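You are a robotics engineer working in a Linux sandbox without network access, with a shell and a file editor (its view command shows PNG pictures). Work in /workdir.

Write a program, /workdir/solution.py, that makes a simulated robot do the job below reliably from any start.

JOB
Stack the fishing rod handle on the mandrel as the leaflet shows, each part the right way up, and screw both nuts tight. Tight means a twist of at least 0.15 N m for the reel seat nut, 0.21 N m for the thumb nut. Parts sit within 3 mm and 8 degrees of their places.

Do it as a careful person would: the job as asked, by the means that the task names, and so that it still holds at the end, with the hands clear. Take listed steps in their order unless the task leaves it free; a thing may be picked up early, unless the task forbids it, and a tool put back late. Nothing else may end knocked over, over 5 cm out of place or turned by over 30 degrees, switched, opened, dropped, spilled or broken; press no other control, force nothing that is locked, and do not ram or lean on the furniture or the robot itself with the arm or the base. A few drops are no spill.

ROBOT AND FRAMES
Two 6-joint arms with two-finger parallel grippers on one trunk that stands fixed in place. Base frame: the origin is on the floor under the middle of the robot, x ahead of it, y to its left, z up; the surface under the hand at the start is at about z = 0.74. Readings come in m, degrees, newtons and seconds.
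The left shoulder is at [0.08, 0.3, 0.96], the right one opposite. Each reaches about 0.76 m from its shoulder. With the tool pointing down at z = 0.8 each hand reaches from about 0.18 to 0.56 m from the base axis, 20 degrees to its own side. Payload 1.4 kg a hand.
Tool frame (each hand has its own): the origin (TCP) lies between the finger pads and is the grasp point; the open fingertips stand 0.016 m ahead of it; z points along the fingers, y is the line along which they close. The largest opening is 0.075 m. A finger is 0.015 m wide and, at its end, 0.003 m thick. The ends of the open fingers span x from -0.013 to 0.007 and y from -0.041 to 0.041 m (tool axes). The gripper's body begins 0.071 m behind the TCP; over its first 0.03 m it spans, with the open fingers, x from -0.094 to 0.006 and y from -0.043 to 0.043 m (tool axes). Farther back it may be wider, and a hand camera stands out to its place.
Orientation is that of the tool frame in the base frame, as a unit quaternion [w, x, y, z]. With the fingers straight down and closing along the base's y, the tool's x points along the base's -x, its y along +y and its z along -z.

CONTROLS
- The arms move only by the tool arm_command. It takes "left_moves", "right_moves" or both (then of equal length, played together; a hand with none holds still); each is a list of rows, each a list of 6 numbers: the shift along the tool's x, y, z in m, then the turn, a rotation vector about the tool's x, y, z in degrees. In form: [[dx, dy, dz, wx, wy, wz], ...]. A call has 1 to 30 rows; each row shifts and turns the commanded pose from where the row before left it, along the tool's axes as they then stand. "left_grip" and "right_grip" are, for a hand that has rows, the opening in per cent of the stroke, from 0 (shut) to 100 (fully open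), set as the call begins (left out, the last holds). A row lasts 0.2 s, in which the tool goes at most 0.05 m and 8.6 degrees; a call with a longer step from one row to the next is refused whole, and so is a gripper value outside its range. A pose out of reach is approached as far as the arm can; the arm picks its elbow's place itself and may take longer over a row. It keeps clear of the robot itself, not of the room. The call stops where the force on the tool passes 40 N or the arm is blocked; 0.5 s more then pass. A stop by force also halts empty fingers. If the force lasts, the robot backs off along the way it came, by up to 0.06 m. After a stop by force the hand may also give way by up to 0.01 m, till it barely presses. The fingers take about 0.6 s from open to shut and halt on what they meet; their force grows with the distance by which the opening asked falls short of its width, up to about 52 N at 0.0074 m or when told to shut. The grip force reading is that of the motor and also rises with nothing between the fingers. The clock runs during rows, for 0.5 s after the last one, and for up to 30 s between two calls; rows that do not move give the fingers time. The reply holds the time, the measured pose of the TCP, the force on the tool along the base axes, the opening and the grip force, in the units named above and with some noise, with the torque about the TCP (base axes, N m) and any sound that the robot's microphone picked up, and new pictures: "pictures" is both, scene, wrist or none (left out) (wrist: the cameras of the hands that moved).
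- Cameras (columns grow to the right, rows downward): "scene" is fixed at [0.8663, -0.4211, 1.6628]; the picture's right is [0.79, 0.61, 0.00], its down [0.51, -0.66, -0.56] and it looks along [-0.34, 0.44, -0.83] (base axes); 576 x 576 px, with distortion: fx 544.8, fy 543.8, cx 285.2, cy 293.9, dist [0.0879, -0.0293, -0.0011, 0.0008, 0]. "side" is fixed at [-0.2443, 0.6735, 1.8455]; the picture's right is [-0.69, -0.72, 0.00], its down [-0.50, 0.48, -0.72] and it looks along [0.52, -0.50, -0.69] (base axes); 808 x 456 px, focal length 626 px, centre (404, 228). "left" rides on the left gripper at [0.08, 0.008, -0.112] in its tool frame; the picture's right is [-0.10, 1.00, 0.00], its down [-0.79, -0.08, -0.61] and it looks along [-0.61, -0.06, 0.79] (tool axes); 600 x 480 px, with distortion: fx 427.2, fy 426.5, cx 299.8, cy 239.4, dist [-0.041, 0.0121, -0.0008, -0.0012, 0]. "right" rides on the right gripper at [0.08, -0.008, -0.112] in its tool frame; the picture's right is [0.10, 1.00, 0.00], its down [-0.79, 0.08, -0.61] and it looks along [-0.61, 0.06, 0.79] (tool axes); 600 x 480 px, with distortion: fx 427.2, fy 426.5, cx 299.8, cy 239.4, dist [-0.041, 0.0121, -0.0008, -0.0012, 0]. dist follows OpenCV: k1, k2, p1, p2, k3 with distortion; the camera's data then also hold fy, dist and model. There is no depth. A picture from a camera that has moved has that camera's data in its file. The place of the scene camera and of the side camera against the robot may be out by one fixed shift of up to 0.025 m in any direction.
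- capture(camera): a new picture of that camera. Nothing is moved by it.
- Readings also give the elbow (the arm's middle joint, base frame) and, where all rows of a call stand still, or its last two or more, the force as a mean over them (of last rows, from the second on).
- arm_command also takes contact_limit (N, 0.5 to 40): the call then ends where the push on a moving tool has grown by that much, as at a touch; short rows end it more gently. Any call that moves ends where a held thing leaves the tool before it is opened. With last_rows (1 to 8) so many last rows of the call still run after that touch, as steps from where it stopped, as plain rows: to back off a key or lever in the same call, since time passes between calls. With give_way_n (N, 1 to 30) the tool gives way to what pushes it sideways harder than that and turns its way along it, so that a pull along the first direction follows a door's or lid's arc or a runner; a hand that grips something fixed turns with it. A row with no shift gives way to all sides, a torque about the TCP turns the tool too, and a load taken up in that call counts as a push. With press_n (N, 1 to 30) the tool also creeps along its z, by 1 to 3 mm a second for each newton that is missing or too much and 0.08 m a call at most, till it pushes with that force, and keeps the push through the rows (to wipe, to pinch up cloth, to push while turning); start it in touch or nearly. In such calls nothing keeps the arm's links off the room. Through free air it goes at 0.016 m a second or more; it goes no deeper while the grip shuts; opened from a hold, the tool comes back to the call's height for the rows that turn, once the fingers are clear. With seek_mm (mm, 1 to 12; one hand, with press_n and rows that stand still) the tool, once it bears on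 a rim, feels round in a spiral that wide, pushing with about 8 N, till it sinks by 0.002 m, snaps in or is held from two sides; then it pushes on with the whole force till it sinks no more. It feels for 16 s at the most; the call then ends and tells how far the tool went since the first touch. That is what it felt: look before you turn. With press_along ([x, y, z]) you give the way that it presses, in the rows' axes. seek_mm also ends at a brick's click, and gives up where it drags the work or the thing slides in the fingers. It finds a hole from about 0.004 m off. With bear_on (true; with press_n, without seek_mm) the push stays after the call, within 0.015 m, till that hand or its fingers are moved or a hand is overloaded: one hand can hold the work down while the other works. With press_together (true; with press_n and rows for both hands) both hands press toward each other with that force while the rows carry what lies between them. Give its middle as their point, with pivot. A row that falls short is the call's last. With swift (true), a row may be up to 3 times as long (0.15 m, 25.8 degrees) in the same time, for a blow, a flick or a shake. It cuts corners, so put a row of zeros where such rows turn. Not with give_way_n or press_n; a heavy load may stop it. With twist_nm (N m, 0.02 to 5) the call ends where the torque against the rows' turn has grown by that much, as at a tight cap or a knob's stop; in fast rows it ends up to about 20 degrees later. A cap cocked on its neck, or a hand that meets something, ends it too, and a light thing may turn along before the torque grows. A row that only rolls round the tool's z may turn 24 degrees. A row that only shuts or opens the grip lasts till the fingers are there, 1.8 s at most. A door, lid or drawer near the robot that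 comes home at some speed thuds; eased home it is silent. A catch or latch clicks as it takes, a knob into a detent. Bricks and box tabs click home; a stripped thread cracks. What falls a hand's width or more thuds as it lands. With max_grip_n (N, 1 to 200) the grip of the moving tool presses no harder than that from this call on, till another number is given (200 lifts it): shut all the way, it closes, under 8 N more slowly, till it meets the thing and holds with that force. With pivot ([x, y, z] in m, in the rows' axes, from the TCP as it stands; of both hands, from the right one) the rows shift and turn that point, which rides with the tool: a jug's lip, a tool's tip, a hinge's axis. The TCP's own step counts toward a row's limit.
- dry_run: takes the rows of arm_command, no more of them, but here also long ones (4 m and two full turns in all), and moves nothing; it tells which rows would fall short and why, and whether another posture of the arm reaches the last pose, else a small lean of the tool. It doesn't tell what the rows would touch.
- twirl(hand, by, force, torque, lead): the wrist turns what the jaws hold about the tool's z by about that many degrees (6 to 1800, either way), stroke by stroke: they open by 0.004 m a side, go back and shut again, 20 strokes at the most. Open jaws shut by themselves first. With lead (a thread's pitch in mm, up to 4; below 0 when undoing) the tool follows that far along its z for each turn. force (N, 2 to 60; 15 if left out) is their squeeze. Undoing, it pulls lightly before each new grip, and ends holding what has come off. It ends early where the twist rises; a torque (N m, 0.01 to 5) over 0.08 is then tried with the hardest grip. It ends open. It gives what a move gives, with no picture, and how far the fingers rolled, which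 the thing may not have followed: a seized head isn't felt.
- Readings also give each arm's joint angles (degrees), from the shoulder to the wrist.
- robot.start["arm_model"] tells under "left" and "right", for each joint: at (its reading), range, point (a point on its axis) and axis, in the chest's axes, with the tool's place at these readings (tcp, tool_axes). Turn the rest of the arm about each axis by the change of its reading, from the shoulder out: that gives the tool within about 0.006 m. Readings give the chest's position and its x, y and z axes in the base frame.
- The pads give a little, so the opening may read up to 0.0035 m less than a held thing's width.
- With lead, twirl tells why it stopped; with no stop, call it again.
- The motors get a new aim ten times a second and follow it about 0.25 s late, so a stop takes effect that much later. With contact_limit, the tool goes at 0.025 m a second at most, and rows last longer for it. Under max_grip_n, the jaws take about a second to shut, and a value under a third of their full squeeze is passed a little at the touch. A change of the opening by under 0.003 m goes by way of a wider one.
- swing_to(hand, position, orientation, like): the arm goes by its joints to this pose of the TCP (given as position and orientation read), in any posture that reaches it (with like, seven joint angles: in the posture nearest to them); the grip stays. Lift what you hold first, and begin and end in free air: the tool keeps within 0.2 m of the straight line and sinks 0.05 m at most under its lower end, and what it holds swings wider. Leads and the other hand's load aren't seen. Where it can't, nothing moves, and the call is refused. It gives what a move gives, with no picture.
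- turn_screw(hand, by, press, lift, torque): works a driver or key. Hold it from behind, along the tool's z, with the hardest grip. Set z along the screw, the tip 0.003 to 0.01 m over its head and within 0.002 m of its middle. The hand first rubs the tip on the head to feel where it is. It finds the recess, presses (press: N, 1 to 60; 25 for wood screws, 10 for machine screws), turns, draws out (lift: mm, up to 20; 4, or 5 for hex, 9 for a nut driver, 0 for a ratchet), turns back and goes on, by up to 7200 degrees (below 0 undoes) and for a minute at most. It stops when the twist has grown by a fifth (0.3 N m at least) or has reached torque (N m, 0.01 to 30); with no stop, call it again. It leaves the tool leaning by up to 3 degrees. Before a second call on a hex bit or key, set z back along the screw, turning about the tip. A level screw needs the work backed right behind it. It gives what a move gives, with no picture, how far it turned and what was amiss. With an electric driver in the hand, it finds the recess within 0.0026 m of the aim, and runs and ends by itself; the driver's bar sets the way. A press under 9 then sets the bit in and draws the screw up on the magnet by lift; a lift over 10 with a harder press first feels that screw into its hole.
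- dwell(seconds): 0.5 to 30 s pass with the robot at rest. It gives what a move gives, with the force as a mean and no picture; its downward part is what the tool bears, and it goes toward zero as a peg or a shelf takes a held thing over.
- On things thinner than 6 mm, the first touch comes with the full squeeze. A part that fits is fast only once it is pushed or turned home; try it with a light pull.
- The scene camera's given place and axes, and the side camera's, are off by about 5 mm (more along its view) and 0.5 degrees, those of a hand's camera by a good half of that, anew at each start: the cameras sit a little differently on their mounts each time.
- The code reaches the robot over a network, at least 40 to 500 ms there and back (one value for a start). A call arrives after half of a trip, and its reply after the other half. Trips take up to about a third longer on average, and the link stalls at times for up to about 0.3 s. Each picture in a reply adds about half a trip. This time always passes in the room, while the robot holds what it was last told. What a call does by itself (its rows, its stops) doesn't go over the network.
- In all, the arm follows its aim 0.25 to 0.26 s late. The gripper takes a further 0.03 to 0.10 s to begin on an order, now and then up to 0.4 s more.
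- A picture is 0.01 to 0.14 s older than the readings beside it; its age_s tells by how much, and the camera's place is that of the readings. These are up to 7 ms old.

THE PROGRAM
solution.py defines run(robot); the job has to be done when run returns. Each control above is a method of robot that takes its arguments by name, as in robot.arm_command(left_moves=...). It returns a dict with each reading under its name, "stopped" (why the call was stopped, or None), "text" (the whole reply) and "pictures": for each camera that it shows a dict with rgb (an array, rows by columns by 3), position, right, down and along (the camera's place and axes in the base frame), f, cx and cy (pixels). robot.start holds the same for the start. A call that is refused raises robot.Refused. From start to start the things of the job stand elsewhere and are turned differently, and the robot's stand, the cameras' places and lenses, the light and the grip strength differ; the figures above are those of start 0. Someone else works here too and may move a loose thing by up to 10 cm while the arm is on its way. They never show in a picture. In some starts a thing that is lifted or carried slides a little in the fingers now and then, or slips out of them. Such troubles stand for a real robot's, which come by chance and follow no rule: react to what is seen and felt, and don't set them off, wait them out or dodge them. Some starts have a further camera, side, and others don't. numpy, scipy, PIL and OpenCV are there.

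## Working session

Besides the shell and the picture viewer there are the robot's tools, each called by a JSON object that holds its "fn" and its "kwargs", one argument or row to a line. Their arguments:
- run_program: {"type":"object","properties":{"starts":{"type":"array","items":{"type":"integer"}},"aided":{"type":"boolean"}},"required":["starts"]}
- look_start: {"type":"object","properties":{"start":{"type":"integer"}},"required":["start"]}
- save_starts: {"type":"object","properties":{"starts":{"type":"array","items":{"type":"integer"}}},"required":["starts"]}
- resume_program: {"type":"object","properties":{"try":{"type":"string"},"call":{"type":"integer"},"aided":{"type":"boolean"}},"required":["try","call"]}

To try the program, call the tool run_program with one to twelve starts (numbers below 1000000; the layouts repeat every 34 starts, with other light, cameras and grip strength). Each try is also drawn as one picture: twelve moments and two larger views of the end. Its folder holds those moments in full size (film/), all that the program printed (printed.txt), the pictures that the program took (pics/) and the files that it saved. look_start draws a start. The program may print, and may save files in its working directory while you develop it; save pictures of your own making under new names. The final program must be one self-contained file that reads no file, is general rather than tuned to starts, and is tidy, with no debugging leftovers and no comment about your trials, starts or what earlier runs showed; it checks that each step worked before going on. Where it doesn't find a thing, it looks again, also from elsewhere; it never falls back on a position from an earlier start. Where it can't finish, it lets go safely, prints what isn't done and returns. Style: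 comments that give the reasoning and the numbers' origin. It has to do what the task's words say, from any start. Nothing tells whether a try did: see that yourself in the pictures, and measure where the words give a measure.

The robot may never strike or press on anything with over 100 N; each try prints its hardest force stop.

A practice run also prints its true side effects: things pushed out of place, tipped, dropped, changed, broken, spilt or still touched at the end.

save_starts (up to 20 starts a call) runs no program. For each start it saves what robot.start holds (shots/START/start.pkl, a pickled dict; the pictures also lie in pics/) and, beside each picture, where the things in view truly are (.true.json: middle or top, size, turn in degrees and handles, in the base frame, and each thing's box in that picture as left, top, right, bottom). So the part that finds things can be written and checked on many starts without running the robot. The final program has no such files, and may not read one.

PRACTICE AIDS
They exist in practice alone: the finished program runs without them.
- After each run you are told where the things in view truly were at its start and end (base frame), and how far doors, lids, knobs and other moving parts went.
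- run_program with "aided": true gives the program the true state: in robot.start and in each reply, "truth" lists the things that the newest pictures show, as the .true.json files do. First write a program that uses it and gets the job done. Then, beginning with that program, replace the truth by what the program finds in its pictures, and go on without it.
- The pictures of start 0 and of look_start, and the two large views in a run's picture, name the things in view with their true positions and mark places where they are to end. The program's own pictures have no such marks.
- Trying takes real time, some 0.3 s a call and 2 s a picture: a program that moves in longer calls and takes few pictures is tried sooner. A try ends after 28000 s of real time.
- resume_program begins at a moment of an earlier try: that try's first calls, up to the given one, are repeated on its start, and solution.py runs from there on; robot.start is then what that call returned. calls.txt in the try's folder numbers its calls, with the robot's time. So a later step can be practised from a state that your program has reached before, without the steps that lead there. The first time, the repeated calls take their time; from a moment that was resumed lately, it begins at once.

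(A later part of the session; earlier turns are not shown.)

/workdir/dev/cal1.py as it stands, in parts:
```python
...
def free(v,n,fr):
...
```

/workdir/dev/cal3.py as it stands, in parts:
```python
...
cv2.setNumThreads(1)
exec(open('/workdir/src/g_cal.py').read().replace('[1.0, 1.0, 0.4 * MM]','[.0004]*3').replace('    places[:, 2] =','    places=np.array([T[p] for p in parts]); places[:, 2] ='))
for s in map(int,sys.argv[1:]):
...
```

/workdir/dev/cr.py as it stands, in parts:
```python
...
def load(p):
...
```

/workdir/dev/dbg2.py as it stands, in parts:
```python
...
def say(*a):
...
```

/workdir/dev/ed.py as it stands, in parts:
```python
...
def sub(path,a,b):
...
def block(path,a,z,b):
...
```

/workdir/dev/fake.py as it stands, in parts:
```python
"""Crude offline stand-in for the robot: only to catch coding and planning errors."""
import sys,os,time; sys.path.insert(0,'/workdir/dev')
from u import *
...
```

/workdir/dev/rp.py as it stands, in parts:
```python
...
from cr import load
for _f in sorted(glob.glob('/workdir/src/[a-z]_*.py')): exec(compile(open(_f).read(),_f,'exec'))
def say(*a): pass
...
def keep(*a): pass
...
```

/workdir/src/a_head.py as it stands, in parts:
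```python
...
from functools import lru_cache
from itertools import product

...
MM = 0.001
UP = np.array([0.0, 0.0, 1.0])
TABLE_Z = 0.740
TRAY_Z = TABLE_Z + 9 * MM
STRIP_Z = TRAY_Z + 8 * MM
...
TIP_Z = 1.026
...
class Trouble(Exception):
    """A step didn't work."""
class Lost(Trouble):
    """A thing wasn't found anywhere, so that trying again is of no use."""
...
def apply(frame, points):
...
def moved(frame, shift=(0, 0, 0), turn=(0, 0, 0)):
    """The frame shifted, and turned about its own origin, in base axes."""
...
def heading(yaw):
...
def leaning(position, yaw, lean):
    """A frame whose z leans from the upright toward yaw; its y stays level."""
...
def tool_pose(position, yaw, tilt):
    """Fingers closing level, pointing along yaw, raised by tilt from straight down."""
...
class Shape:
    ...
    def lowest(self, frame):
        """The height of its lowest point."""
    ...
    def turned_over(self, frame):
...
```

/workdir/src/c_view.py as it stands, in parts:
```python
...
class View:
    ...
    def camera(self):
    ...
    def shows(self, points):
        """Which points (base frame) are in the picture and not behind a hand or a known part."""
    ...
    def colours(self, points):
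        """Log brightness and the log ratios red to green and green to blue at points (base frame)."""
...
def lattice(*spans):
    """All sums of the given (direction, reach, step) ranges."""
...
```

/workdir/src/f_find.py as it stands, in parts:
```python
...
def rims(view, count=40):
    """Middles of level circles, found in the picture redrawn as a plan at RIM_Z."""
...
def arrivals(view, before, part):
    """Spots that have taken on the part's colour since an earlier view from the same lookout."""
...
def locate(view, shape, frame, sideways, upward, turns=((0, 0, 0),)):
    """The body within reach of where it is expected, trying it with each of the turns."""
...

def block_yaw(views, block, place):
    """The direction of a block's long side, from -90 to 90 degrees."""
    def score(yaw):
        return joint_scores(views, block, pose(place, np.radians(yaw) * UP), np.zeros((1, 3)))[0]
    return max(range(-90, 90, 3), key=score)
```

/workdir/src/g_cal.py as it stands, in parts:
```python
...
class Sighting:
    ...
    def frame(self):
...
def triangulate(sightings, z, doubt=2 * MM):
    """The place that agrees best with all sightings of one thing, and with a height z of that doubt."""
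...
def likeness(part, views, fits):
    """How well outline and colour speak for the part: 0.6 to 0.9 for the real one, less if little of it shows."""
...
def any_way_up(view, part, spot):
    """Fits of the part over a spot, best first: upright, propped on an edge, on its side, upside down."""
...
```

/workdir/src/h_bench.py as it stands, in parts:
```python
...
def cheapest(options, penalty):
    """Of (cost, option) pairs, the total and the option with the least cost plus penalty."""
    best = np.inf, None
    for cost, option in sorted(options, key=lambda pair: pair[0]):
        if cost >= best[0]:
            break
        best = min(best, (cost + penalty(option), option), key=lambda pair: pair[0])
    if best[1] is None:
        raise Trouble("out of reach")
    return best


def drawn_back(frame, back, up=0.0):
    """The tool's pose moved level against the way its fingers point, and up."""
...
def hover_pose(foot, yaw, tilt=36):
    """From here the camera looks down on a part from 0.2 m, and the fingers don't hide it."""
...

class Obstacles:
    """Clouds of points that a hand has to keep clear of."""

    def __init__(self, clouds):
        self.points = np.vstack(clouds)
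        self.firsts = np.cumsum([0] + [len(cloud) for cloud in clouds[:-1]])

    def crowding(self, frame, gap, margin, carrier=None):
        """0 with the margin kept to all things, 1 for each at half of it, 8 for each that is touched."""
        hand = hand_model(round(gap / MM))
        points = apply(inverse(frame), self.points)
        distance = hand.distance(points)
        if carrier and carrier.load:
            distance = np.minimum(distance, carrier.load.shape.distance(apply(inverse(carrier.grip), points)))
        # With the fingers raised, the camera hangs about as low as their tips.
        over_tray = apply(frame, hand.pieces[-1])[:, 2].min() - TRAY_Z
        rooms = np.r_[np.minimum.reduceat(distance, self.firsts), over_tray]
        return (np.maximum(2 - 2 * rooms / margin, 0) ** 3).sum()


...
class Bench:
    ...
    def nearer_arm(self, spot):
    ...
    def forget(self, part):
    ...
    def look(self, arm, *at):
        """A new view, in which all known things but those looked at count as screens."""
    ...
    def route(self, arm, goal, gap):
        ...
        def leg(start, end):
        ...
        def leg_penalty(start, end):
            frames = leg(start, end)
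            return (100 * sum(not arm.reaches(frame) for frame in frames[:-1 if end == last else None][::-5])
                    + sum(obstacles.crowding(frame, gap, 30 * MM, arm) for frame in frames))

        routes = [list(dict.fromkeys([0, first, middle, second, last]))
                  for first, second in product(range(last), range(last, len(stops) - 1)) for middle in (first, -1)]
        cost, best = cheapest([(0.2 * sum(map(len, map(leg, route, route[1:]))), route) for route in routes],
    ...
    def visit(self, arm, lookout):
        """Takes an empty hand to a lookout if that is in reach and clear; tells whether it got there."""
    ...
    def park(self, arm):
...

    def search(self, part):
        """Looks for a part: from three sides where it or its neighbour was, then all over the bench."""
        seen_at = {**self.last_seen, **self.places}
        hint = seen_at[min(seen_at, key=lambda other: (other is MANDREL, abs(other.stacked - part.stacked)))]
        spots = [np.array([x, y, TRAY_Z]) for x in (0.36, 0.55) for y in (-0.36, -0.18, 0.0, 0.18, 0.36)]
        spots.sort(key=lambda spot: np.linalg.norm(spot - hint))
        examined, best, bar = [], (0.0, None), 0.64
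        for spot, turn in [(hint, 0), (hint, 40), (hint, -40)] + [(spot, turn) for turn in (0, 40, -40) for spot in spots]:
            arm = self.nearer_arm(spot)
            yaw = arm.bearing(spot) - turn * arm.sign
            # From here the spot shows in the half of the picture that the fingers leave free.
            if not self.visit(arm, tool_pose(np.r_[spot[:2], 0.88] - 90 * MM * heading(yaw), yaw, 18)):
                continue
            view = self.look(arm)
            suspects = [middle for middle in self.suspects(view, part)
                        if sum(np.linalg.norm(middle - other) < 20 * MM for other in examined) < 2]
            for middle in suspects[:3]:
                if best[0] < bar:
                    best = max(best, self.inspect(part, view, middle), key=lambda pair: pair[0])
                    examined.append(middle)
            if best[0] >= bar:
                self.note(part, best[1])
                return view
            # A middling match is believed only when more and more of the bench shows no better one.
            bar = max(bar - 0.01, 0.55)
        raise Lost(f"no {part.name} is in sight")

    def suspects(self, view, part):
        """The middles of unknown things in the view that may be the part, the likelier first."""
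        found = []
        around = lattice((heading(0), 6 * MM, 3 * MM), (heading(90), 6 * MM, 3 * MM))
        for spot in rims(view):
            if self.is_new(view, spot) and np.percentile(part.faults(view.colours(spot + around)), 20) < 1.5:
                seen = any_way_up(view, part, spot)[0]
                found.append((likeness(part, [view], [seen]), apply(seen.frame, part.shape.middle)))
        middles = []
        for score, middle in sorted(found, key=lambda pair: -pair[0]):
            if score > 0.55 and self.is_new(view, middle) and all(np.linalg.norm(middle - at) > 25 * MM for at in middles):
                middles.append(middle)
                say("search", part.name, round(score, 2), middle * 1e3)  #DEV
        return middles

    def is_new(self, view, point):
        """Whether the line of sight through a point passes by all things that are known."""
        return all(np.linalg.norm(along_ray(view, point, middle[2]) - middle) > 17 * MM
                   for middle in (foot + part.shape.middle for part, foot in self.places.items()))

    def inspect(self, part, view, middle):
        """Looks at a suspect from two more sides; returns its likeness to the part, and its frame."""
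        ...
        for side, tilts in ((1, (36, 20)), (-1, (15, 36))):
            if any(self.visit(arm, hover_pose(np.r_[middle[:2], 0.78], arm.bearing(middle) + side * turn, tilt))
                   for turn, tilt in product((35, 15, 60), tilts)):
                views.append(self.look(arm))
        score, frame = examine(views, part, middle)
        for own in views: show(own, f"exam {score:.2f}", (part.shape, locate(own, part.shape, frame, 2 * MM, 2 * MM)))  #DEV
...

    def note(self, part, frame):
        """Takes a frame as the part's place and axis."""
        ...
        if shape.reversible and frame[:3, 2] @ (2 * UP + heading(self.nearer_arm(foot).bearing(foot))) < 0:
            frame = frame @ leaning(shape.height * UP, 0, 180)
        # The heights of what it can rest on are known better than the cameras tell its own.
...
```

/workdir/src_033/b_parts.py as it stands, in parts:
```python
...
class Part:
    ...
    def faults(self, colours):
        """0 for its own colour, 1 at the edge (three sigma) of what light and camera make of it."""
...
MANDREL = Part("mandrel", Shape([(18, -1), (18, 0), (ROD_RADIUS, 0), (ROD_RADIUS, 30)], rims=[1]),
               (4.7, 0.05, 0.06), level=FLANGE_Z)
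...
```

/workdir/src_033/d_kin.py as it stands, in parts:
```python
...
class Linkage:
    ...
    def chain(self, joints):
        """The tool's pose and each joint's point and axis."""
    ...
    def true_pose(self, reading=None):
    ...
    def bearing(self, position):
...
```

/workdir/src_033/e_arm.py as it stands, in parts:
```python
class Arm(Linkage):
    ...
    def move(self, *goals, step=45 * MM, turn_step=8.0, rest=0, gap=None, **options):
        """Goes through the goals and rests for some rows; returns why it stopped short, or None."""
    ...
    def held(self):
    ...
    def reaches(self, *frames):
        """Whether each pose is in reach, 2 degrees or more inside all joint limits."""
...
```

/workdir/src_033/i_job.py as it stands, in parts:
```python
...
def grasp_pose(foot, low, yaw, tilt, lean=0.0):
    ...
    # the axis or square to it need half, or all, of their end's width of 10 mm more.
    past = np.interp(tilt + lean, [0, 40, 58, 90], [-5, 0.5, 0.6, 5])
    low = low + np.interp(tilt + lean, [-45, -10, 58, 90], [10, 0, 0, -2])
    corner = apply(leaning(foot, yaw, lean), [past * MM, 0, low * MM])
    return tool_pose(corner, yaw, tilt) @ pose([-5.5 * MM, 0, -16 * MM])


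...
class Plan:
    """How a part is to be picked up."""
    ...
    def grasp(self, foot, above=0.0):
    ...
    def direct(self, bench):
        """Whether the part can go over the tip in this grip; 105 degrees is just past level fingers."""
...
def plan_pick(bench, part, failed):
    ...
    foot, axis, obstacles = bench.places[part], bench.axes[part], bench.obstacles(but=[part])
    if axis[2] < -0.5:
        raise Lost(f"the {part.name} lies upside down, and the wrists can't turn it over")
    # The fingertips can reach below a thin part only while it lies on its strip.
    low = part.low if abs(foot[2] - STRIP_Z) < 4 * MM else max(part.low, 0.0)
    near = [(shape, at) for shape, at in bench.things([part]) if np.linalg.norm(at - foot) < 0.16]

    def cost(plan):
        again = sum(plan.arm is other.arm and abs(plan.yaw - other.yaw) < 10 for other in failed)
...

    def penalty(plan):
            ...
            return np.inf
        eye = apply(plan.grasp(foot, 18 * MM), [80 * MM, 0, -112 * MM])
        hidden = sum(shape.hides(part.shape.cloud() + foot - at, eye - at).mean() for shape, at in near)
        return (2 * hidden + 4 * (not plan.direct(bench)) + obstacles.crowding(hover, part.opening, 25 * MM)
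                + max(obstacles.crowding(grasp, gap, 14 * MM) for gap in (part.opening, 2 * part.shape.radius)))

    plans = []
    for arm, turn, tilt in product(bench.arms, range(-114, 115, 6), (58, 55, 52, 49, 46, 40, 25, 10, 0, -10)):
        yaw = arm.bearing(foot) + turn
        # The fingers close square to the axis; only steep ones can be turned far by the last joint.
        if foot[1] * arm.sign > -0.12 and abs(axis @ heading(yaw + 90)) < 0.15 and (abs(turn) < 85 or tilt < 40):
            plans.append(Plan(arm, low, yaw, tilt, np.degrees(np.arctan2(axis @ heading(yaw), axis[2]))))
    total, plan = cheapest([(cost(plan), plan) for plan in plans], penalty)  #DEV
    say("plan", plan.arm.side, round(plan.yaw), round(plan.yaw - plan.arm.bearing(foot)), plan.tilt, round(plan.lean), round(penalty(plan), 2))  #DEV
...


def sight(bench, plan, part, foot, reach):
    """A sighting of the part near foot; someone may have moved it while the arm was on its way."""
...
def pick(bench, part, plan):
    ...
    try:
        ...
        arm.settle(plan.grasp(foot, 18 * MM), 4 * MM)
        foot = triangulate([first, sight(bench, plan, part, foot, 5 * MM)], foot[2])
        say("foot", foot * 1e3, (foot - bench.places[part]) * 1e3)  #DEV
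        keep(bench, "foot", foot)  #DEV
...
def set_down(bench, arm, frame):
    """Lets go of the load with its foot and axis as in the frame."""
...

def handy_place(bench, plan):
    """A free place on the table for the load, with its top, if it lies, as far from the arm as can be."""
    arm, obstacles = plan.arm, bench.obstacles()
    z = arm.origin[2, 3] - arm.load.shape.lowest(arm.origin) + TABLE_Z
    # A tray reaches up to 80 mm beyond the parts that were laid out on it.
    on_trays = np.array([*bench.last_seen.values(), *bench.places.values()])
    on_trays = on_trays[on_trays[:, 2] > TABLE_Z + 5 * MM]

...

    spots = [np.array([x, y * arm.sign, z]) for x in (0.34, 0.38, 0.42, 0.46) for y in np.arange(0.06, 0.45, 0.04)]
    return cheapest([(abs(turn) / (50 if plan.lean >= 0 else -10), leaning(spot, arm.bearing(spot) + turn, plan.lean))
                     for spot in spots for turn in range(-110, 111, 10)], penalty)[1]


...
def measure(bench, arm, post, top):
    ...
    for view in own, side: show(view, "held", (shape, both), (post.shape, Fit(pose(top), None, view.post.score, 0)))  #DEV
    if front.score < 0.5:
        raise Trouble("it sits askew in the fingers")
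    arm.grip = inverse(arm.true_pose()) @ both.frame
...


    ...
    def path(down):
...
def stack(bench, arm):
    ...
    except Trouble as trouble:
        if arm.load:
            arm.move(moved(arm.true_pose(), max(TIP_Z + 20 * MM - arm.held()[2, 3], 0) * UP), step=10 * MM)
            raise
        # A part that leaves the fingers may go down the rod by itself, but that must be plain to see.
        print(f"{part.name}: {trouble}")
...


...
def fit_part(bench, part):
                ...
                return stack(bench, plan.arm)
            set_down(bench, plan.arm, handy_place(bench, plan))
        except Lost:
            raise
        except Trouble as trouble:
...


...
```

View /tmp/a.png

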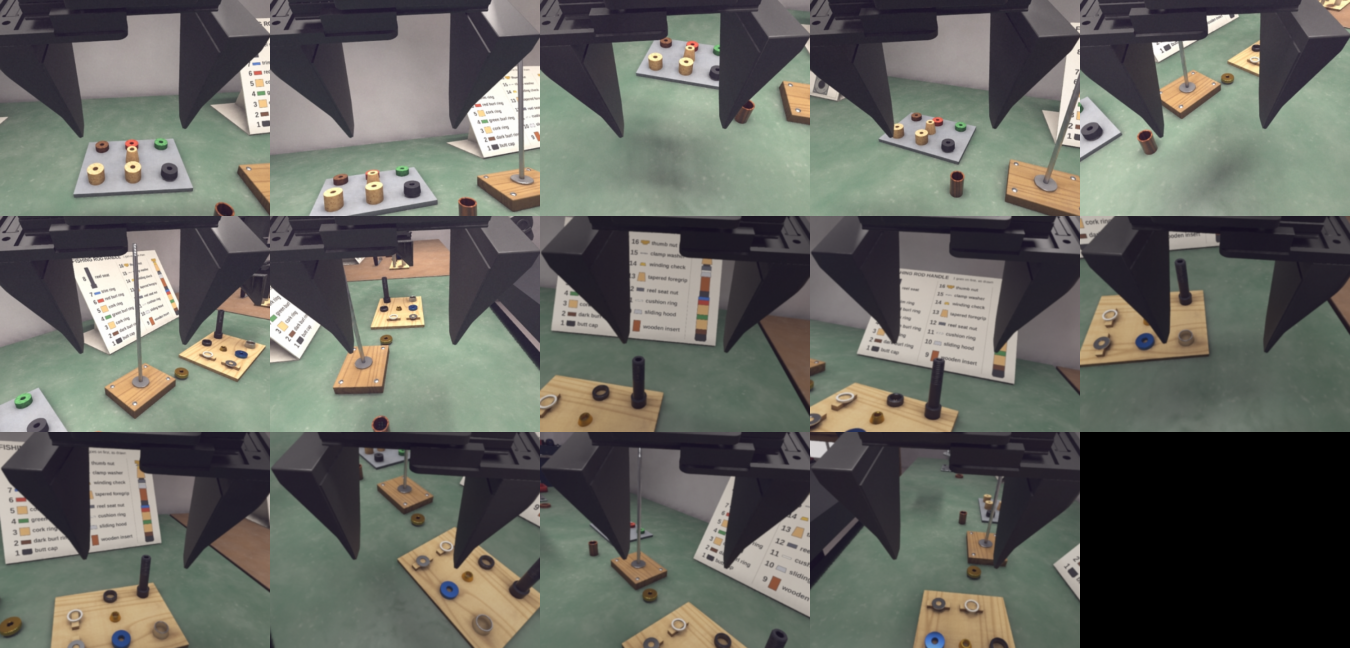

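```bash
cd /workdir; python3 dev/sl.py '033_*' | grep '!\|^033' | cut -c1-150; python3 dev/sl.py '022_*' | grep '!it left' | cut -c1-150; grep -h -B1 'it left the' runs/033*/out.txt | grep '#' | cut -c1-100
```

```text
033_start26
 cushring r52 !it left the fingers H.4 1.7 H.61 1.6 !it isn't on the rod
 thumnut  r49 M 7/11 H.8 1.2 !PRINT All parts are stack
033_start27
 thumnut  r49 !it left the fingers H.07 -0.7 H.4 2.4 !it isn't on the rod
 thumnut  I.68 l49 !it isn't where it was
 thumnut  I.7 l49 M 8/11 H.38 -2.8 H.25 -2.3 !it isn't on the rod
 thumnut  I.33 I.56 r40<28,-18> !the force on the tool pas
 thumnut  r40<28,-18> !it isn't where it was
 thumnut  I.61 l49<56,-66> !it isn't where it was
 thumnut  I.32 I.56 l55<-95,36> !it isn't where it was
 thumnut  I.59 l49<56,-72> !it isn't where it was
 thumnut  I.38 I.3 I.43 I.57 l49<28,42> !out of reach
 thumnut  l49<28,42> !out of reach !thumb nut.
033_start28
 buttcap  l52 !it isn't where it was
 burlring l40 !it left the fingers H.43 -0.4 H.29 0.5 !it isn't on the rod
 slidhood r52 M 8 14 47/49 M 4* !it left the fingers H.83 1.6
 thumnut  l49 M 1* 8/11 H.83 0.7 !PRINT All parts are stack
033_start29
 lseatnut r52 !it stands elsewhere than 
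 lseatnut r52 !it isn't where it was
 windchec r52 !it left the fingers H.34 -0. H.38 2.1 !it isn't on the rod
 windchec I.68 l55<61,12> !the force on the tool pas
 windchec l55<61,12> !the force on the tool pas
 windchec r55<61,-54> !the arm was blocked (fore
 windchec l55<61,12> !the force on the tool pas
 windchec r55<61,-54> !the arm was blocked (fore
 windchec l55<61,12> !the force on the tool pas
 windchec r55<61,-54> !the force on the tool pas
 windchec l55<61,12> !the force on the tool pas
 windchec r55<61,-54> !the force on the tool pas !winding check, clamp wash
033_start30
 burlring l52 !it left the fingers H.26 -0.1 H.33 0.6 !it isn't on the rod
 burlring I.62 l40<32,-66> !it stands elsewhere than 
 burlring l40<32,-66> !the fingers didn't close 
 woodinse l52 !it isn't where it was
 windchec r52 !the fingers didn't close 
 thumnut  r49 M M 7/11 10/11 H.8 0.7 !PRINT All parts are stack
033_start31
 woodinse l52 !it isn't where it was
 slidhood r52 M 7 14 48/49 M 6 7* 7* 8* 9* M M 4 7* !it left the fingers H.72 0.6
 lseatnut r52 !it left the fingers H.35 -2.2 H.43 -2.6 !it isn't on the rod
 lseatnut I.6 I.54 I.42 I.56 I.61 I.57 I.56 I.71 l40<61,-12> !it isn't where it was
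 lseatnut I.7 !out of reach
 lseatnut !out of reach
 lseatnut !out of reach
 lseatnut !out of reach
 lseatnut !out of reach
 lseatnut !out of reach
 lseatnut !out of reach
 lseatnut !out of reach !reel seat nut, tapered fo
033_start32
 burlring l52 !it left the fingers H.32 -0.1 H.4 0.9 !it isn't on the rod
 thumnut  r49 M 6/11 9*/11 H.81 1.5 !PRINT All parts are stack
033_start33
 windchec r52 !the fingers didn't close 
 thumnut  r49 M M 2* 10/11 H.81 1.7 !PRINT All parts are stack
033_start34
 woodinse l52 !it left the fingers H.6 1.2 H.48 2.2 !it isn't on the rod
 windchec r52 !it left the fingers
 thumnut  l49 M 6/11 7*/11 H.82 3. !PRINT All parts are stack
033_start35
 windchec r52 !it left the fingers H.31 0.9 H.56 1.4 !it isn't on the rod
 windchec I.7 r49 M 7 !it left the fingers H.73 1.1
 thumnut  r49 M 7/11 H.83 1.8 !PRINT All parts are stack
033_start36
 cushring r52 !it left the fingers H.41 -0.1 H.49 2.2 !it isn't on the rod
 cushring I.73 r49 !the fingers didn't close 
 tapefore l52 M M 3* !it left the fingers H.84 0.7
 thumnut  l49 M 6/11 9/11 H.82 1.6 !PRINT All parts are stack
033_start37
 cushring r52 M M 6 12 46/49 M 1* !it left the fingers H.75 1.9
 windchec r52 M 5 !it left the fingers H.75 0.4
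 thumnut  l49 M 7/11 10/11 H.84 1.2 !PRINT All parts are stack
 windchec r52 !it left the fingers
 windchec r52 !it left the fingers
 slidhood r52 !it left the fingers
 burlring l40 !it left the fingers H.32 0.6 H.28 0.7 !it isn't on the rod
 woodinse l52 !it left the fingers H.53 1.8 H.47 2. !it isn't on the rod
 windchec r52 M !it left the fingers H.75 0.9
 slidhood r52 !it left the fingers H.41 3.7 H.56 0.3 !it isn't on the rod
 slidhood r49 !it left the fingers
  #334 arm t469/1087 R15 [ 477.1   43.6 1060.9] F[ 1.5  0.7 -0.1] Tz0.03 g0.2/0 heard: thud stopped 
  #617 arm t988/2761 R15 [416.7 -11.3 995.2] F[-1.7 -0.3  0.6] Tz0.0 g2.6/0 stopped in row 9 (right 
  #201 arm t393/993 L18 [ 438.3  116.7 1053.3] F[-1.9  0.2 -0.9] Tz0.0 g0.0/29 heard: thud stopped i
  #371 arm t667/1369 R13 [488.6  53.2 979.8] F[-2.8 -2.1  2.3] Tz0.01 g13.3/7 stopped in row 4 (righ
  #568 arm t864/2142 R16 [ 436.   -31.5 1021.4] F[1.2 0.6 1. ] Tz0.02 g0.0/27 heard: thud stopped in
  #91 arm t155/607 L17 [ 419.9  105.9 1065.1] F[ 1.4 -0.3  0.9] Tz-0.03 g0.0/9 heard: thud stopped i
  #366 arm t564/1279 R13 [489.6  46.6 959.6] F[-0.8 -2.2  3.4] Tz-0.01 g15.1/11 stopped in row 13 (r
  #409 arm t620/1369 R16 [ 449.6 -103.7  944.8] F[ 0.  -0.8 -0.8] Tz-0.01 g0.0/33 stopped in row 7 (
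  #137 arm t256/699 L15 [ 429.9  137.6 1002.6] F[ 1.2 -0.1 -0.9] Tz-0.01 g0.0/11 stopped in row 8 (l
  #270 arm t408/985 L14 [ 493.7   69.9 1073.4] F[1.  0.1 1. ] Tz-0.02 g0.0/39 heard: thud stopped in
  #581 arm t857/2228 R6 [ 464.3 -200.   814.7] F[ 1.4  0.5 -0.3] Tz0.05 g0.0/10 stopped in row 6 (ri
  #581 arm t986/2473 R16 [ 474.2   42.9 1062.9] F[-0.4 -0.7  0.1] Tz0.05 g0.0/25 heard: thud stopped
  #621 arm t1084/2604 R3 [ 490.9   56.6 1031.5] F[-0.8 -1.4  1.2] Tz0.17 g7.4/31 stopped in row 3 (r
  #375 arm t674/1356 R15 [ 475.4   50.  1066.7] F[1.7 0.8 1.3] Tz-0.01 g0.0/40 heard: thud stopped i
  #616 arm t1072/2711 L13 [ 474.9   72.9 1024.8] F[1.  1.1 0.6] Tz0.02 g0.0/0 stopped in row 13 (lef
  #343 arm t558/1195 R13 [494.5  42.1 961. ] F[-6.5 -6.4  4.6] Tz0.03 g10.7/14 stopped in row 13 (ri
  #529 arm t863/2560 R2 [ 501.    46.5 1020.8] F[ 1.7  0.6 -0.9] Tz0.02 g7.2/37 stopped in row 2 (ri
```

```bash
cd /workdir; f(){ awk "/^== $2/{f=1} /^home/{if(f){print;exit}} f" runs/033_start$1/out.txt | grep -v ' cap \|^travel' | cut -c1-125 | sed 's/ arm t[0-9\/]*//' | tail -$3; echo; }; f 28 sliding 12; f 31 sliding 40;  f 37 cushion 13; cat runs/0{22,33}*/out.txt | grep '^home' | sed 's/\[.*\]//' | awk '{printf "%s%s %.2f\n", $2,$3, $(NF-1)-0.2*$NF}' | sort -k1,1 -k2n | awk '{if($1!=p)printf "\n%s",$1; p=$1; if($2<.74)printf " %s",$2}'
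```

```text
  #367 R1 [491.   55.2 989.7] F[-0.9 -1.  -0.3] Tz0.02 g23.8/11
  #368 R1 [490.6  55.5 990.2] F[-1.6 -0.9  0. ] Tz-0.05 g23.8/10
  #369 R1 [491.8  55.  990.8] F[ 0.3  0.2 -0.3] Tz0.02 g23.8/10
  #370 R4 [492.4  56.5 984.3] F[-2.2 -1.3  2.3] Tz-0.01 g22.7/4
slide -2.9 3.5 35.0 1 [1.1 1.4]
  #371 R13 [488.6  53.2 979.8] F[-2.8 -2.1  2.3] Tz0.01 g13.3/7 stopped in row 4 (right hand): the held thing l
PRINT sliding hood: it left the fingers
  #372 R1 [488.5  53.8 980. ] F[ 0.6 -0.7  0.1] Tz-0.01 g42.8/0
  #373 R4 [ 458.    28.5 1005.7] F[1.1 0.8 0.2] Tz-0.03 g42.8/0
  #374 L10 [322.3 339.5 943.1] F[ 0.8 -0.2 -0.8] Tz-0.03 g74.9/0
  #375 R4 [450.9  25.7 977.1] F[0.3 0.7 0.1] Tz-0.02 g42.8/0
home sliding hood 0.83 [0.2 3.1 1.6] 0.73

  #337 R2 [ 493.6   48.3 1024.3] F[0.4 0.7 0.4] Tz-0.02 g24.8/9
slide 6.6 14.2 49.1 0 [-0.4 -0.8]
  #338 R6 [493.3  47.9 990.8] F[0.1 0.1 1.1] Tz-0.02 g24.8/11
slide 14.2 47.7 49.1 0 [-0.9 -1.4]
  #339 R1 [493.7  48.8 987.9] F[0.  0.6 0.1] Tz0.03 g24.8/10
measure [84.  93.4 89.6 65.  78.6] [ 0.4 -0.4  0.3  0.2] [-1.  -0.6 -0.1] [-0.3 -0.1 -0. ]
  #342 R1 [494.5  48.5 983.7] F[0.4 0.  0.2] Tz-0.01 g24.8/10
  #343 R1 [496.1  48.5 982. ] F[-0.5  0.8  0.2] Tz-0.01 g24.8/10
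  #344 R1 [496.2  49.  982. ] F[-1.4 -0.8 -0.6] Tz0.01 g24.8/10
  #345 R1 [495.7  49.4 983.5] F[-0.7  0.3 -1.1] Tz0.01 g24.8/10
  #346 R4 [494.5  50.6 974. ] F[-1.1 -0.5  1. ] Tz0.0 g24.1/7
slide -4.0 5.5 35.0 0 [-1.3  1.2]
  #347 R2 [495.7  50.4 972.2] F[-6.7 -4.   4.6] Tz-0.02 g24.1/8
slide 5.5 7.2 35.0 1 [-0.  1.]
  #348 R13 [494.5  50.9 972.8] F[-3.3 -3.6  3.3] Tz0.0 g24.0/6
  #349 R2 [495.7  49.9 972.6] F[-4.1 -2.8  7.3] Tz-0.02 g24.0/6
slide 6.8 6.9 35.0 1 [0.  0.4]
  #350 R13 [495.6  49.1 972.5] F[-3.1 -1.5  4.7] Tz-0.03 g23.8/6
  #351 R2 [496.   50.  971.5] F[-5.5 -4.5  6.9] Tz-0.06 g24.3/8
slide 7.1 8.0 35.0 1 [0.2 0.4]
  #352 R13 [495.   49.8 971.8] F[-1.4 -1.5  4.2] Tz-0.03 g24.1/6
  #353 R2 [496.2  49.6 970.1] F[-5.8 -5.4  7.6] Tz-0.06 g24.3/8
slide 7.8 9.4 35.0 1 [0.5 0.1]
  #354 R4 [495.7  50.6 985.8] F[-0.1  0.6 -0.6] Tz0.0 g23.8/5
  #355 R1 [495.8  50.6 985.8] F[-0.5  0.7 -0.1] Tz0.0 g23.8/5
measure [83.2 93.3 75.1 72.9 69.2] [-0.4  0.4  0.2  0.1] [ 1.  -0.1 -1.1] [-8.3 10.  -0. ]
  #358 R4 [491.9  49.6 984.8] F[1.4 2.  0.9] Tz-0.05 g23.8/5
measure [95.9 93.2 76.  76.5 67.1] [-1.   1.1  0.2  0.1] [-1.2 -1.  -0.4] [-0.5  1.5 -0. ]
  #361 R1 [492.4  50.7 982. ] F[0.  0.  0.9] Tz0.06 g23.8/5
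  #362 R1 [491.9  50.9 981.7] F[0.9 0.4 1.7] Tz0.03 g23.8/6
  #363 R1 [492.4  50.4 980.5] F[-0.1  0.2  0. ] Tz0.0 g23.8/6
  #364 R4 [493.   50.3 973.2] F[ 0.3 -0.8  0.7] Tz0.0 g23.7/5
slide -3.0 4.1 35.0 0 [1.  0.1]
  #365 R2 [494.2  50.4 970.7] F[-4.8 -3.4  4.2] Tz-0.03 g23.6/4
slide 4.1 6.6 35.0 1 [2.2 0.2]
  #366 R13 [489.6  46.6 959.6] F[-0.8 -2.2  3.4] Tz-0.01 g15.1/11 stopped in row 13 (right hand): the held thin
PRINT sliding hood: it left the fingers
  #367 R1 [489.   47.3 959.8] F[0.6 0.5 1.5] Tz0.02 g42.1/0
  #368 R4 [458.4  23.3 983.1] F[ 0.9  1.3 -0.5] Tz0.0 g42.1/0
home sliding hood 0.72 [-0.7  2.6  0.6] 0.47

slide 12.1 46.5 49.1 0 [0.3 0.7]
  #336 R1 [496.5  44.9 976.2] F[-0.8  0.4 -0.8] Tz-0.02 g22.3/21
  #337 R1 [496.1  45.8 973.5] F[-1.1 -1.2  0. ] Tz0.01 g22.3/21
measure [87.6 94.9 90.6 75.8 84. ] [-1.   1.1  0.8  0.6] [-1.6 -0.9 -0.5] [ 1.4  1.8 -0. ]
  #340 R1 [495.8  48.4 970.1] F[0.3 0.  0.6] Tz-0.01 g22.3/21
  #341 R1 [496.2  47.5 970.4] F[-0.5 -0.1  0.1] Tz-0.04 g22.3/21
  #342 R4 [499.6  49.8 966.3] F[0.2 0.3 1.2] Tz-0.01 g22.3/21
slide -2.8 0.8 19.0 1 [3.2 2.4]
  #343 R13 [494.5  42.1 961. ] F[-6.5 -6.4  4.6] Tz0.03 g10.7/14 stopped in row 13 (right hand): the held thing
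PRINT cushion ring: it left the fingers
  #344 R1 [494.6  42.3 961.4] F[-0.2 -0.2  0.4] Tz-0.01 g39.7/0
  #345 R4 [464.2  18.8 984.6] F[1.8 0.3 0.5] Tz-0.02 g39.7/0
home cushion ring 0.75 [-1.9  0.5  1.9] 0.06


buttcap 0.69 0.70 0.71 0.71 0.72 0.72 0.73 0.73
clampwasher 0.48 0.58 0.60 0.61 0.61 0.62 0.63 0.63 0.63 0.65 0.65 0.66 0.67 0.68 0.69 0.71
corkring 0.68 0.69 0.72 0.72
cushionring 0.00 0.22 0.26 0.26 0.59 0.64 0.65 0.66 0.67 0.68 0.69 0.70 0.70 0.70 0.70 0.71 0.72 0.73
darkburl -0.13 -0.05 0.70 0.71 0.71 0.72 0.72 0.72 0.73
greenburl -0.06 0.13 0.71
redburl -0.29 -0.19 -0.16 -0.08 0.65 0.67 0.72 0.73
reelseat 0.34 0.41 0.50 0.59 0.59 0.60 0.60 0.61 0.63 0.64 0.66 0.66 0.67 0.67 0.69 0.71 0.71 0.72
slidinghood 0.18 0.27 0.34 0.44 0.50 0.60 0.61 0.63 0.63 0.64 0.64 0.64 0.66 0.66 0.67 0.68 0.68 0.69 0.71 0.71 0.71 0.73
taperedforegrip 0.67 0.73
thumbnut -0.12 0.03 0.17 0.27 0.70 0.71 0.71
trimring 0.47 0.65 0.66 0.66 0.67 0.67 0.67 0.68 0.70 0.70 0.70 0.71 0.71 0.71 0.71 0.72 0.72 0.72 0.72 0.73
windingcheck -0.04 0.01 0.02 0.27 0.71 0.71 0.71 0.73
woodeninsert 0.24 0.35 0.38 0.47 0.69 0.71 0.72
```

```bash
cd /workdir; cat > /tmp/e.py <<'E'
import sys; sys.path.insert(0,'/workdir/dev')
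from ed import *
A,C,F,G,H,J=['/workdir/src/'+f for f in('a_head.py','c_view.py','f_find.py','g_cal.py','h_bench.py','i_job.py')]
block(H,"    def search(self, part):","    def is_new(",'''    def search(self, part):
        """Looks for a part, first where it or its neighbour was; returns the view that showed it."""
        seen_at = {**self.last_seen, **self.places}
        hint = seen_at[min(seen_at, key=lambda other: (other is MANDREL, abs(other.stacked - part.stacked)))]
        examined, best = [], (0.0, None)
        for view, spots, bar in chain(self.look_for_changes(part, hint), self.look_all_over(hint)):
            suspects = [middle for middle in self.suspects(view, part, spots, bar - 0.1)
                        if sum(np.linalg.norm(middle - other) < 20 * MM for other in examined) < 2]
            for middle in suspects[:3]:
                if best[0] < bar:
                    best = max(best, self.inspect(part, view, middle), key=lambda pair: pair[0])
                    examined.append(middle)
            if best[0] >= bar:
                self.note(part, best[1])
                return view
        raise Lost(f"no {part.name} is in sight")

    def look_for_changes(self, part, hint):
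        """Yields the view from each lookout, the spots that have changed, and the likeness that will do."""
        def distance(lookout):
            before = lookout[1]
            return ((before.arm is not self.nearer_arm(hint)) + 0.5 * (not before.shows(hint[None])[0])
                    + np.linalg.norm(before.camera()[:3, 3] - hint))

        for count, (lookout, before) in enumerate(sorted(self.lookouts, key=distance)):
            if part in self.last_seen and self.visit(before.arm, lookout):
                self.park(before.arm.other)
                view = self.look(before.arm)
                spots = [*arrivals(view, before, part), hint + part.shape.middle]
                keep(self, "arrivals", (self.lookouts.index([q for q in self.lookouts if q[1] is before][0]) if 0 else [q[1] for q in self.lookouts].index(before), spots, [(p.name, f) for p, f in self.places.items()]))  #DEV
                # A middling match is believed only when more and more of the bench shows no better one.
                yield view, spots, max(0.64 - 0.02 * count, 0.5)

    def look_all_over(self, hint):
        """The same for closer views and all that is round in them; such things may be anything."""
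        spots = [np.array([x, y, TRAY_Z]) for x in (0.36, 0.55) for y in (-0.36, -0.18, 0.0, 0.18, 0.36)]
        spots.sort(key=lambda spot: np.linalg.norm(spot - hint))
        for turn, spot in [*product((0, 40, -40), [hint]), *product((-30, 30), spots)]:
            arm = self.nearer_arm(spot)
            yaw = arm.bearing(spot) - turn * arm.sign
            # From here the spot shows in the half of the picture that the fingers leave free.
            if self.visit(arm, tool_pose(np.r_[spot[:2], 0.88] - 90 * MM * heading(yaw), yaw, 18)):
                view = self.look(arm)
                yield view, rims(view), 0.66

    def suspects(self, view, part, spots, bar):
        """The middles of unknown things at the spots that are that much like the part, the likelier first."""
        found = []
        around = lattice((heading(0), 9 * MM, 3 * MM), (heading(90), 9 * MM, 3 * MM))
        for spot in spots:
            if (view.shows(spot[None])[0] and self.is_new(view, spot)
                    and np.percentile(part.faults(view.colours(spot + around)), 20) < 1.5):
                seen = any_way_up(view, part, spot)[0]
                found.append((likeness(part, [view], [seen]), apply(seen.frame, part.shape.middle)))
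                say("search", part.name, round(found[-1][0], 2), found[-1][1] * 1e3)  #DEV
        middles = []
        for score, middle in sorted(found, key=lambda pair: -pair[0]):
            if score > bar and all(np.linalg.norm(middle - other) > 25 * MM for other in middles):
                middles.append(middle)
        return [middle for middle in middles if self.is_new(view, middle)]

''')
sub(H,"self.lookouts.index([q for q in self.lookouts if q[1] is before][0]) if 0 else ","")
sub(A,"from itertools import product","from itertools import chain, product")
block(H,"            if any(self.visit(arm, hover_pose(np.r_[middle","        score, frame = examine",'''            hovers = (drawn_back(hover_pose(np.r_[middle[:2], 0.78], arm.bearing(middle) + side * turn, tilt), back)
                      for back, turn, tilt in product((0, 35 * MM, 70 * MM), (35, 15, 60), tilts))
            if any(self.visit(arm, hover) for hover in hovers):
                views.append(self.look(arm))
        if len(views) == 1:
            return 0.0, None
''')
sub(H,"frame = frame @ leaning(shape.height * UP, 0, 180)","frame = shape.turned_over(frame)")
sub(H,'''            frames = leg(start, end)
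            return (100 * sum(not arm.reaches(frame) for frame in frames[:-1 if end == last else None][::-5])
                    + sum(obstacles.crowding(frame, gap, 30 * MM, arm) for frame in frames))
''','''            frames = leg(start, end)
            at_first, *crowding = [obstacles.crowding(frame, gap, 30 * MM, arm) for frame in stops[:1] + frames]
            if max(crowding) > at_first + COLLIDING:
                return np.inf
            return sum(crowding) + 100 * sum(not arm.reaches(at) for at in frames[:-1 if end == last else None][::-5])
''')
sub(H,'''class Obstacles:''','''COLLIDING = 16  # the crowding of a hand that touches two things, or is some millimetres inside one


class Obstacles:''')
sub(H,'raise Trouble("out of reach")','raise Trouble("there is no free way within reach")')
sub(F,"def block_yaw(",'''def is_overturned(view, shape, frame):
    """Whether a body matches clearly better with its foot where the frame has its top."""
    as_given, turned = (locate(view, shape, at, 3 * MM, 7 * MM) for at in (frame, shape.turned_over(frame)))
    return not shape.reversible and turned.score > as_given.score + 0.06


def block_yaw(''')
block(J,"    past = np.interp(tilt + lean","    corner = apply",'''    past = np.interp(tilt + lean, [-122, -90, 0, 40, 58, 90], [-1, -5, -5, 0.5, 0.6, 5])
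    low = low + np.interp(tilt + lean, [-122, -100, -45, -10, 58, 90], [0, 10, 10, 0, 0, -2])
''')
block(J,"    if axis[2] < -0.5:","    near = [(shape",'''    # The fingertips can reach below a thin part only while it lies on its strip.
    low = part.low if abs(foot[2] - STRIP_Z) < 4 * MM else max(part.low, 0.0)
    if axis[2] < -0.7:
        low = part.shape.height / MM - max(low, 3.0)
''')
sub(J,'''        eye = apply(plan.grasp(foot, 18 * MM)''','''        crowding = (obstacles.crowding(hover, part.opening, 25 * MM)
                    + max(obstacles.crowding(grasp, gap, 14 * MM) for gap in (part.opening, 2 * part.shape.radius)))
        if crowding > COLLIDING:
            return np.inf
        eye = apply(plan.grasp(foot, 18 * MM)''')
block(J,"        return (2 * hidden + 4","\n    plans = []",'''        return crowding + 2 * hidden + 4 * (not plan.direct(bench))
''')
block(J,"        # The fingers close square to the axis;","    total, plan = cheapest",'''        lean = (np.degrees(np.arctan2(axis @ heading(yaw), axis[2])) - 135) % 360 - 225
        # The fingers close square to the axis; only steep ones can be turned far by the last joint,
        # and only slanting ones can lay a part that stands upside down on its side.
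        if (foot[1] * arm.sign > -0.12 and abs(axis @ heading(yaw + 90)) < 0.15 and (abs(turn) < 85 or tilt < 40)
                and tilt + lean > -126):
            plans.append(Plan(arm, low, yaw, tilt, lean))
''')
sub(J,'''        foot = triangulate([first, sight(bench, plan, part, foot, 5 * MM)], foot[2])
''','''        second = sight(bench, plan, part, foot, 5 * MM)
        if part in bench.last_seen and is_overturned(second.view, part.shape, second.frame()):
            bench.note(part, part.shape.turned_over(leaning(foot, plan.yaw, plan.lean)))
            raise Trouble("it is the other way round")
        foot = triangulate([first, second], foot[2])
''')
block(J,"def handy_place(","    # A tray reaches",'''def handy_place(bench, plan):
    """A free place on the table for the load, with its top, if it lies, as far from the arm as can be."""
    arm, obstacles = plan.arm, bench.obstacles()
    # A part that was upside down is laid on its side; the gripper's body then just clears the table.
    lean = max(plan.lean, -87.0)
    z = TABLE_Z - arm.load.shape.lowest(leaning((0, 0, 0), 0, lean))
''')
sub(J,"(50 if plan.lean >= 0 else -10), leaning(spot, arm.bearing(spot) + turn, plan.lean))","(50 if lean >= 0 else -10), leaning(spot, arm.bearing(spot) + turn, lean))")
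sub(J,'''    if front.score < 0.5:
''','''    if is_overturned(own, shape, both.frame):
        arm.grip, arm.origin = shape.turned_over(arm.grip), shape.turned_over(arm.origin)
        raise Trouble("it is upside down")
    if front.score < 0.5:
''')
sub(J,'''        if arm.load:
            arm.move(moved(arm.true_pose(), max(TIP_Z + 20 * MM - arm.held()[2, 3], 0) * UP), step=10 * MM)
            raise
''','''        if np.linalg.norm((arm.true_pose()[:3, 3] - top)[:2]) > 40 * MM:
            raise
        if arm.load:
            arm.move(moved(arm.true_pose(), max(TIP_Z + 20 * MM - arm.held()[2, 3], 0) * UP), step=10 * MM)
            raise
''')
sub(J,'''            set_down(bench, plan.arm, handy_place(bench, plan))
''','''            set_down(bench, plan.arm, handy_place(bench, plan))
            bench.forget(part)  # it may tip or roll as the fingers let go
''')
E
python3 /tmp/e.py; sed -n 1,200p dev/fake.py | cut -c1-220
```

```text
"""Crude offline stand-in for the robot: only to catch coding and planning errors."""
import sys,os,time; sys.path.insert(0,'/workdir/dev')
from u import *
s=int(sys.argv[1]); trouble=sys.argv[2] if len(sys.argv)>2 else ''
os.makedirs(f'/tmp/fake{s}',exist_ok=True); os.chdir(f'/tmp/fake{s}'); os.environ['NOLOG']='1'
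exec(compile(open('/workdir/solution.py').read(),'/workdir/solution.py','exec'))
class Fake:
    class Refused(Exception): pass
    def __init__(f):
        f.start=start(s); f.K={k:Linkage(f.start,k) for k in('left','right')}; f.T={k:a.reading.pose.copy() for k,a in f.K.items()}; f.gap={k:.075 for k in f.K}
        f.cam={k:View(a,f.start['pictures'][k]).in_tool for k,a in f.K.items()}; f.held={}; f.t=0; f.P={}; f.blocks=[(BASE,pose([.5,.06,BASE_Z],UP*np.pi/2))]; f.tq={k:0 for k in f.K}; f.rng=np.random.RandomState(s); f.cl
        TR=sorted(truth(s),key=lambda t:t['centre'][1])
        for p in PARTS:
            t=[t for t in TR if t['name']==p.name]
            if not t: _b.print('no truth',p.name); sys.exit()
            t=t[0]; TR.remove(t); f.P[p]=pose([*t['centre'][:2],p.level])
            if p.level==STRIP_Z: f.blocks.append((STRIP,pose(f.P[p][:3,3],UP*np.radians(t['yaw']+90))))
        f.M=pose([.5,.06,FLANGE_Z])
    def reply(f,stopped=None):
        r=dict(time_s=f.t,stopped=stopped,text='',pictures={})
        for k,a in f.K.items():
            j,ok=a.solve(f.T[k]); J=np.zeros(7); J[a.JOINTS]=np.degrees(j)
            if not ok: f.close.append((-99,'reach',_part[0]))
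            r.update({k+'_position':f.T[k][:3,3],k+'_orientation':np.roll(Rotation.from_matrix(f.T[k][:3,:3]).as_quat(),1),k+'_joint angles':J,k+'_finger_gap':f.gap[k],k+'_finger_force':0,k+'_contact_force':[0,0,0],k+'_t
        return r
    def arm_command(f,**kw):
        k='left' if 'left_moves' in kw else 'right'; o='left' if k=='right' else 'right'; rows=kw[k+'_moves']; assert 0<len(rows)<=30
        g=kw.get(k+'_grip')
        if g is not None:
            f.gap[k]=g*.00075
            if g==0:
                c=apply(f.T[k],[.0055,0,.016]); cand=[p for p,F in f.P.items() if np.linalg.norm((F[:3,3]-c)[:2])<(.011 if p is SEAT else .006) and -.0055<c[2]-F[2,3]<p.shape.height]
                if cand:
                    p=min(cand,key=lambda p:min(abs(c[2]-f.P[p][2,3]-l*MM) for l in(p.low,2.5 if p is SEAT else p.low))); G=inverse(f.T[k])@f.P[p]; G[1,3]=0; f.held[k]=(p,G); f.gap[k]=.0166 if p is SEAT and c[2]-f.P[p][2
            elif k in f.held:
                p,G=f.held.pop(k); F=f.P[p]; f.tq[k]=0
                if np.linalg.norm(F[:2,3]-f.M[:2,3])<.003:
                    if not p.thread: f.P[p]=pose([.5,.06,p.home_z if p.shape is not CORK else PARTS[2+2*(f.P[PARTS[3]][2,3]>.8)].home_z])
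                else: f.P[p]=pose([*F[:2,3],p.level])
        f.t+=.7+.2*len(rows); stopped=None
        for r in rows:
            assert np.linalg.norm(r[:3])<=.05 and np.linalg.norm(r[3:])<=8.6
            T0=f.T[k]; f.T[k]=T0@pose(r[:3],np.radians(r[3:])); p=None
            if k in f.held:
                p,G=f.held[k]; F=f.T[k]@G
                if p.thread and p not in f.on and np.linalg.norm(F[:2,3]-f.M[:2,3])<.003 and F[2,3]<p.home_z+.0095: f.on[p]=.008
                if p in f.on:
                    f.on[p]+=difference(f.T[k],T0)[1][2]/2/np.pi*p.thread.pitch*MM*.9
                    if f.on[p]<0: f.on[p]=0; f.tq[k]+=.1; stopped='torque grew' if 'twist_nm' in kw else None
                    F=pose([.5,.06,p.home_z+f.on[p]])
                f.P[p]=F
                if 'd' in trouble and p not in f.done and PARTS.index(p)%5==s%5 and F[2,3]>.8: f.done.add(p); del f.held[k]; f.gap[k]=0; f.P[p]=pose([*(F[:2,3]+.008),min(p.level,TRAY_Z)])
            for q,F in f.P.items():
                if 'm' in trouble and ('m',q) not in f.done and PARTS.index(q)%4==s%4 and np.linalg.norm(F[:3,3]-f.T[k][:3,3])<.05 and _part[0]==q.name and q.level!=STRIP_Z:
                    f.done.add(('m',q))
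                    for _ in range(100):
                        n=F[:3,3]+.06*heading(f.rng.uniform(0,360))
                        if all(np.linalg.norm((n-G[:3,3])[:2])>.04 for G in f.P.values()) and np.linalg.norm((n-f.M[:3,3])[:2])>.1: f.P[q]=pose(n); break
            for T in between(T0,f.T[k],.01,4):
                for n,c in [(q.name,apply(F,CL[q])) for q,F in f.P.items() if q is not p and np.linalg.norm(F[:3,3]-T[:3,3])<.22 and np.linalg.norm(F[:2,3]-f.M[:2,3])>.01]+[('rod',apply(f.M,CL[ROD])),('hand',apply(f.T[o]
                    d=hand_model(round(f.gap[k]/MM)).distance(apply(inverse(T),c)).min()
                    if d<.004: f.close.append((round(d*1e3,1),n,_part[0]))
            if stopped: break
        return f.reply(stopped)
    def capture(f,camera):
        k=camera; C=f.T[k]@f.cam[k]; p=dict(f.start['pictures'][k]); p.update(position=C[:3,3],right=C[:3,0],down=C[:3,1],along=C[:3,2],dist=np.zeros(5))
        im=np.full((480,600,3),(150,190,200),np.uint8); I=inverse(C); items=[]; ring=np.array([heading(a) for a in range(0,360,10)])
        def add(P,col,d=None):
            q=apply(I,P)
            if q[:,2].min()>.01: items.append((np.linalg.norm(q.mean(0)) if d is None else d,len(items),proj(p,P),col)); return items[-1][0]
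        for b,F in f.blocks:
            top=np.array([(x,y,0) for x in(-.5,.5) for y in(-.5,.5)])*b.size
            add(apply(F,np.r_[top,top-b.size[2]*UP]),(120,90,50),9); add(apply(F,top),(220,170,90),8)
        for q,sh,F in [(q,q.shape,F) for q,F in f.P.items()]+[(MANDREL,ROD,f.M)]:
            m,a,b=q.colour; g=m-(a-b)/3; col=np.exp([g+a,g,g-b])-10
            co=sh.corners.copy()
            if q is MANDREL: co[2,1]=max([0]+[G[2,3]+x.shape.height-FLANGE_Z for x,G in f.P.items() if np.linalg.norm(G[:2,3]-f.M[:2,3])<1e-6])
            if q is SEAT: co[2,1]=max([.015]+[G[2,3]+x.shape.height-F[2,3] for x,G in f.P.items() if x.shape.bore>.008 and np.linalg.norm(G[:2,3]-F[:2,3])<1e-6]); co[2,1]=min(co[2,1],.087)
            for n,((r0,h0),(r1,h1)) in enumerate(zip(co,co[1:])):
                if h1==h0 or n==1 and q in(SEAT,MANDREL): continue
                d=add(apply(F,np.r_[ring*r0+h0*UP,ring*r1+h1*UP]),col,np.hypot(np.linalg.norm(F[:2,3]-C[:2,3]),np.clip(C[2,3],F[2,3]+h0,F[2,3]+h1)-C[2,3]))
                if d and C[2,3]>F[2,3]+h1:
                    add(apply(F,ring*r1+h1*UP),col*1.25,d)
                    if sh.bore: add(apply(F,ring*sh.bore+h1*UP),col*.4,d)
        for j in f.K:
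            for P in hand_model(round(f.gap[j]/MM)).pieces[:9 if j==k else None]: add(apply(f.T[j],P),(25,25,28))
        for d,_,u,col in sorted(items,key=lambda i:(-i[0],i[1])):
            cv2.fillConvexPoly(im,cv2.convexHull((np.clip(u,-9000,9000)*16).astype(np.int32)),[float(c) for c in col],cv2.LINE_AA,4)
        p['rgb']=im; return dict(pictures={k:p},text='',stopped=None)
CL={x:getattr(x,'shape',x).cloud() for x in PARTS+[ROD,BASE,STRIP]}; CL['h']=hand_model(60).cloud()
f=Fake(); t=time.time()
if 's' not in trouble:
    def survey(b):
        b.places={p:F[:3,3].copy() for p,F in f.P.items()}; b.places[MANDREL]=f.M[:3,3].copy(); b.blocks=[apply(F,x.cloud()) for x,F in f.blocks]
        for a in b.arms: b.park(a)
    Bench.survey=survey
run(f)
worst={}
for d,*k in f.close: worst[tuple(k)]=min(d,worst.get(tuple(k),9))
_b.print(s,'t',round(f.t),'cpu',round(time.time()-t),'calls',_S[0].n,[p.name for p in PARTS if abs(f.P[p][2,3]-p.home_z)>1e-4],{k:float(v) for k,v in worst.items()})
```

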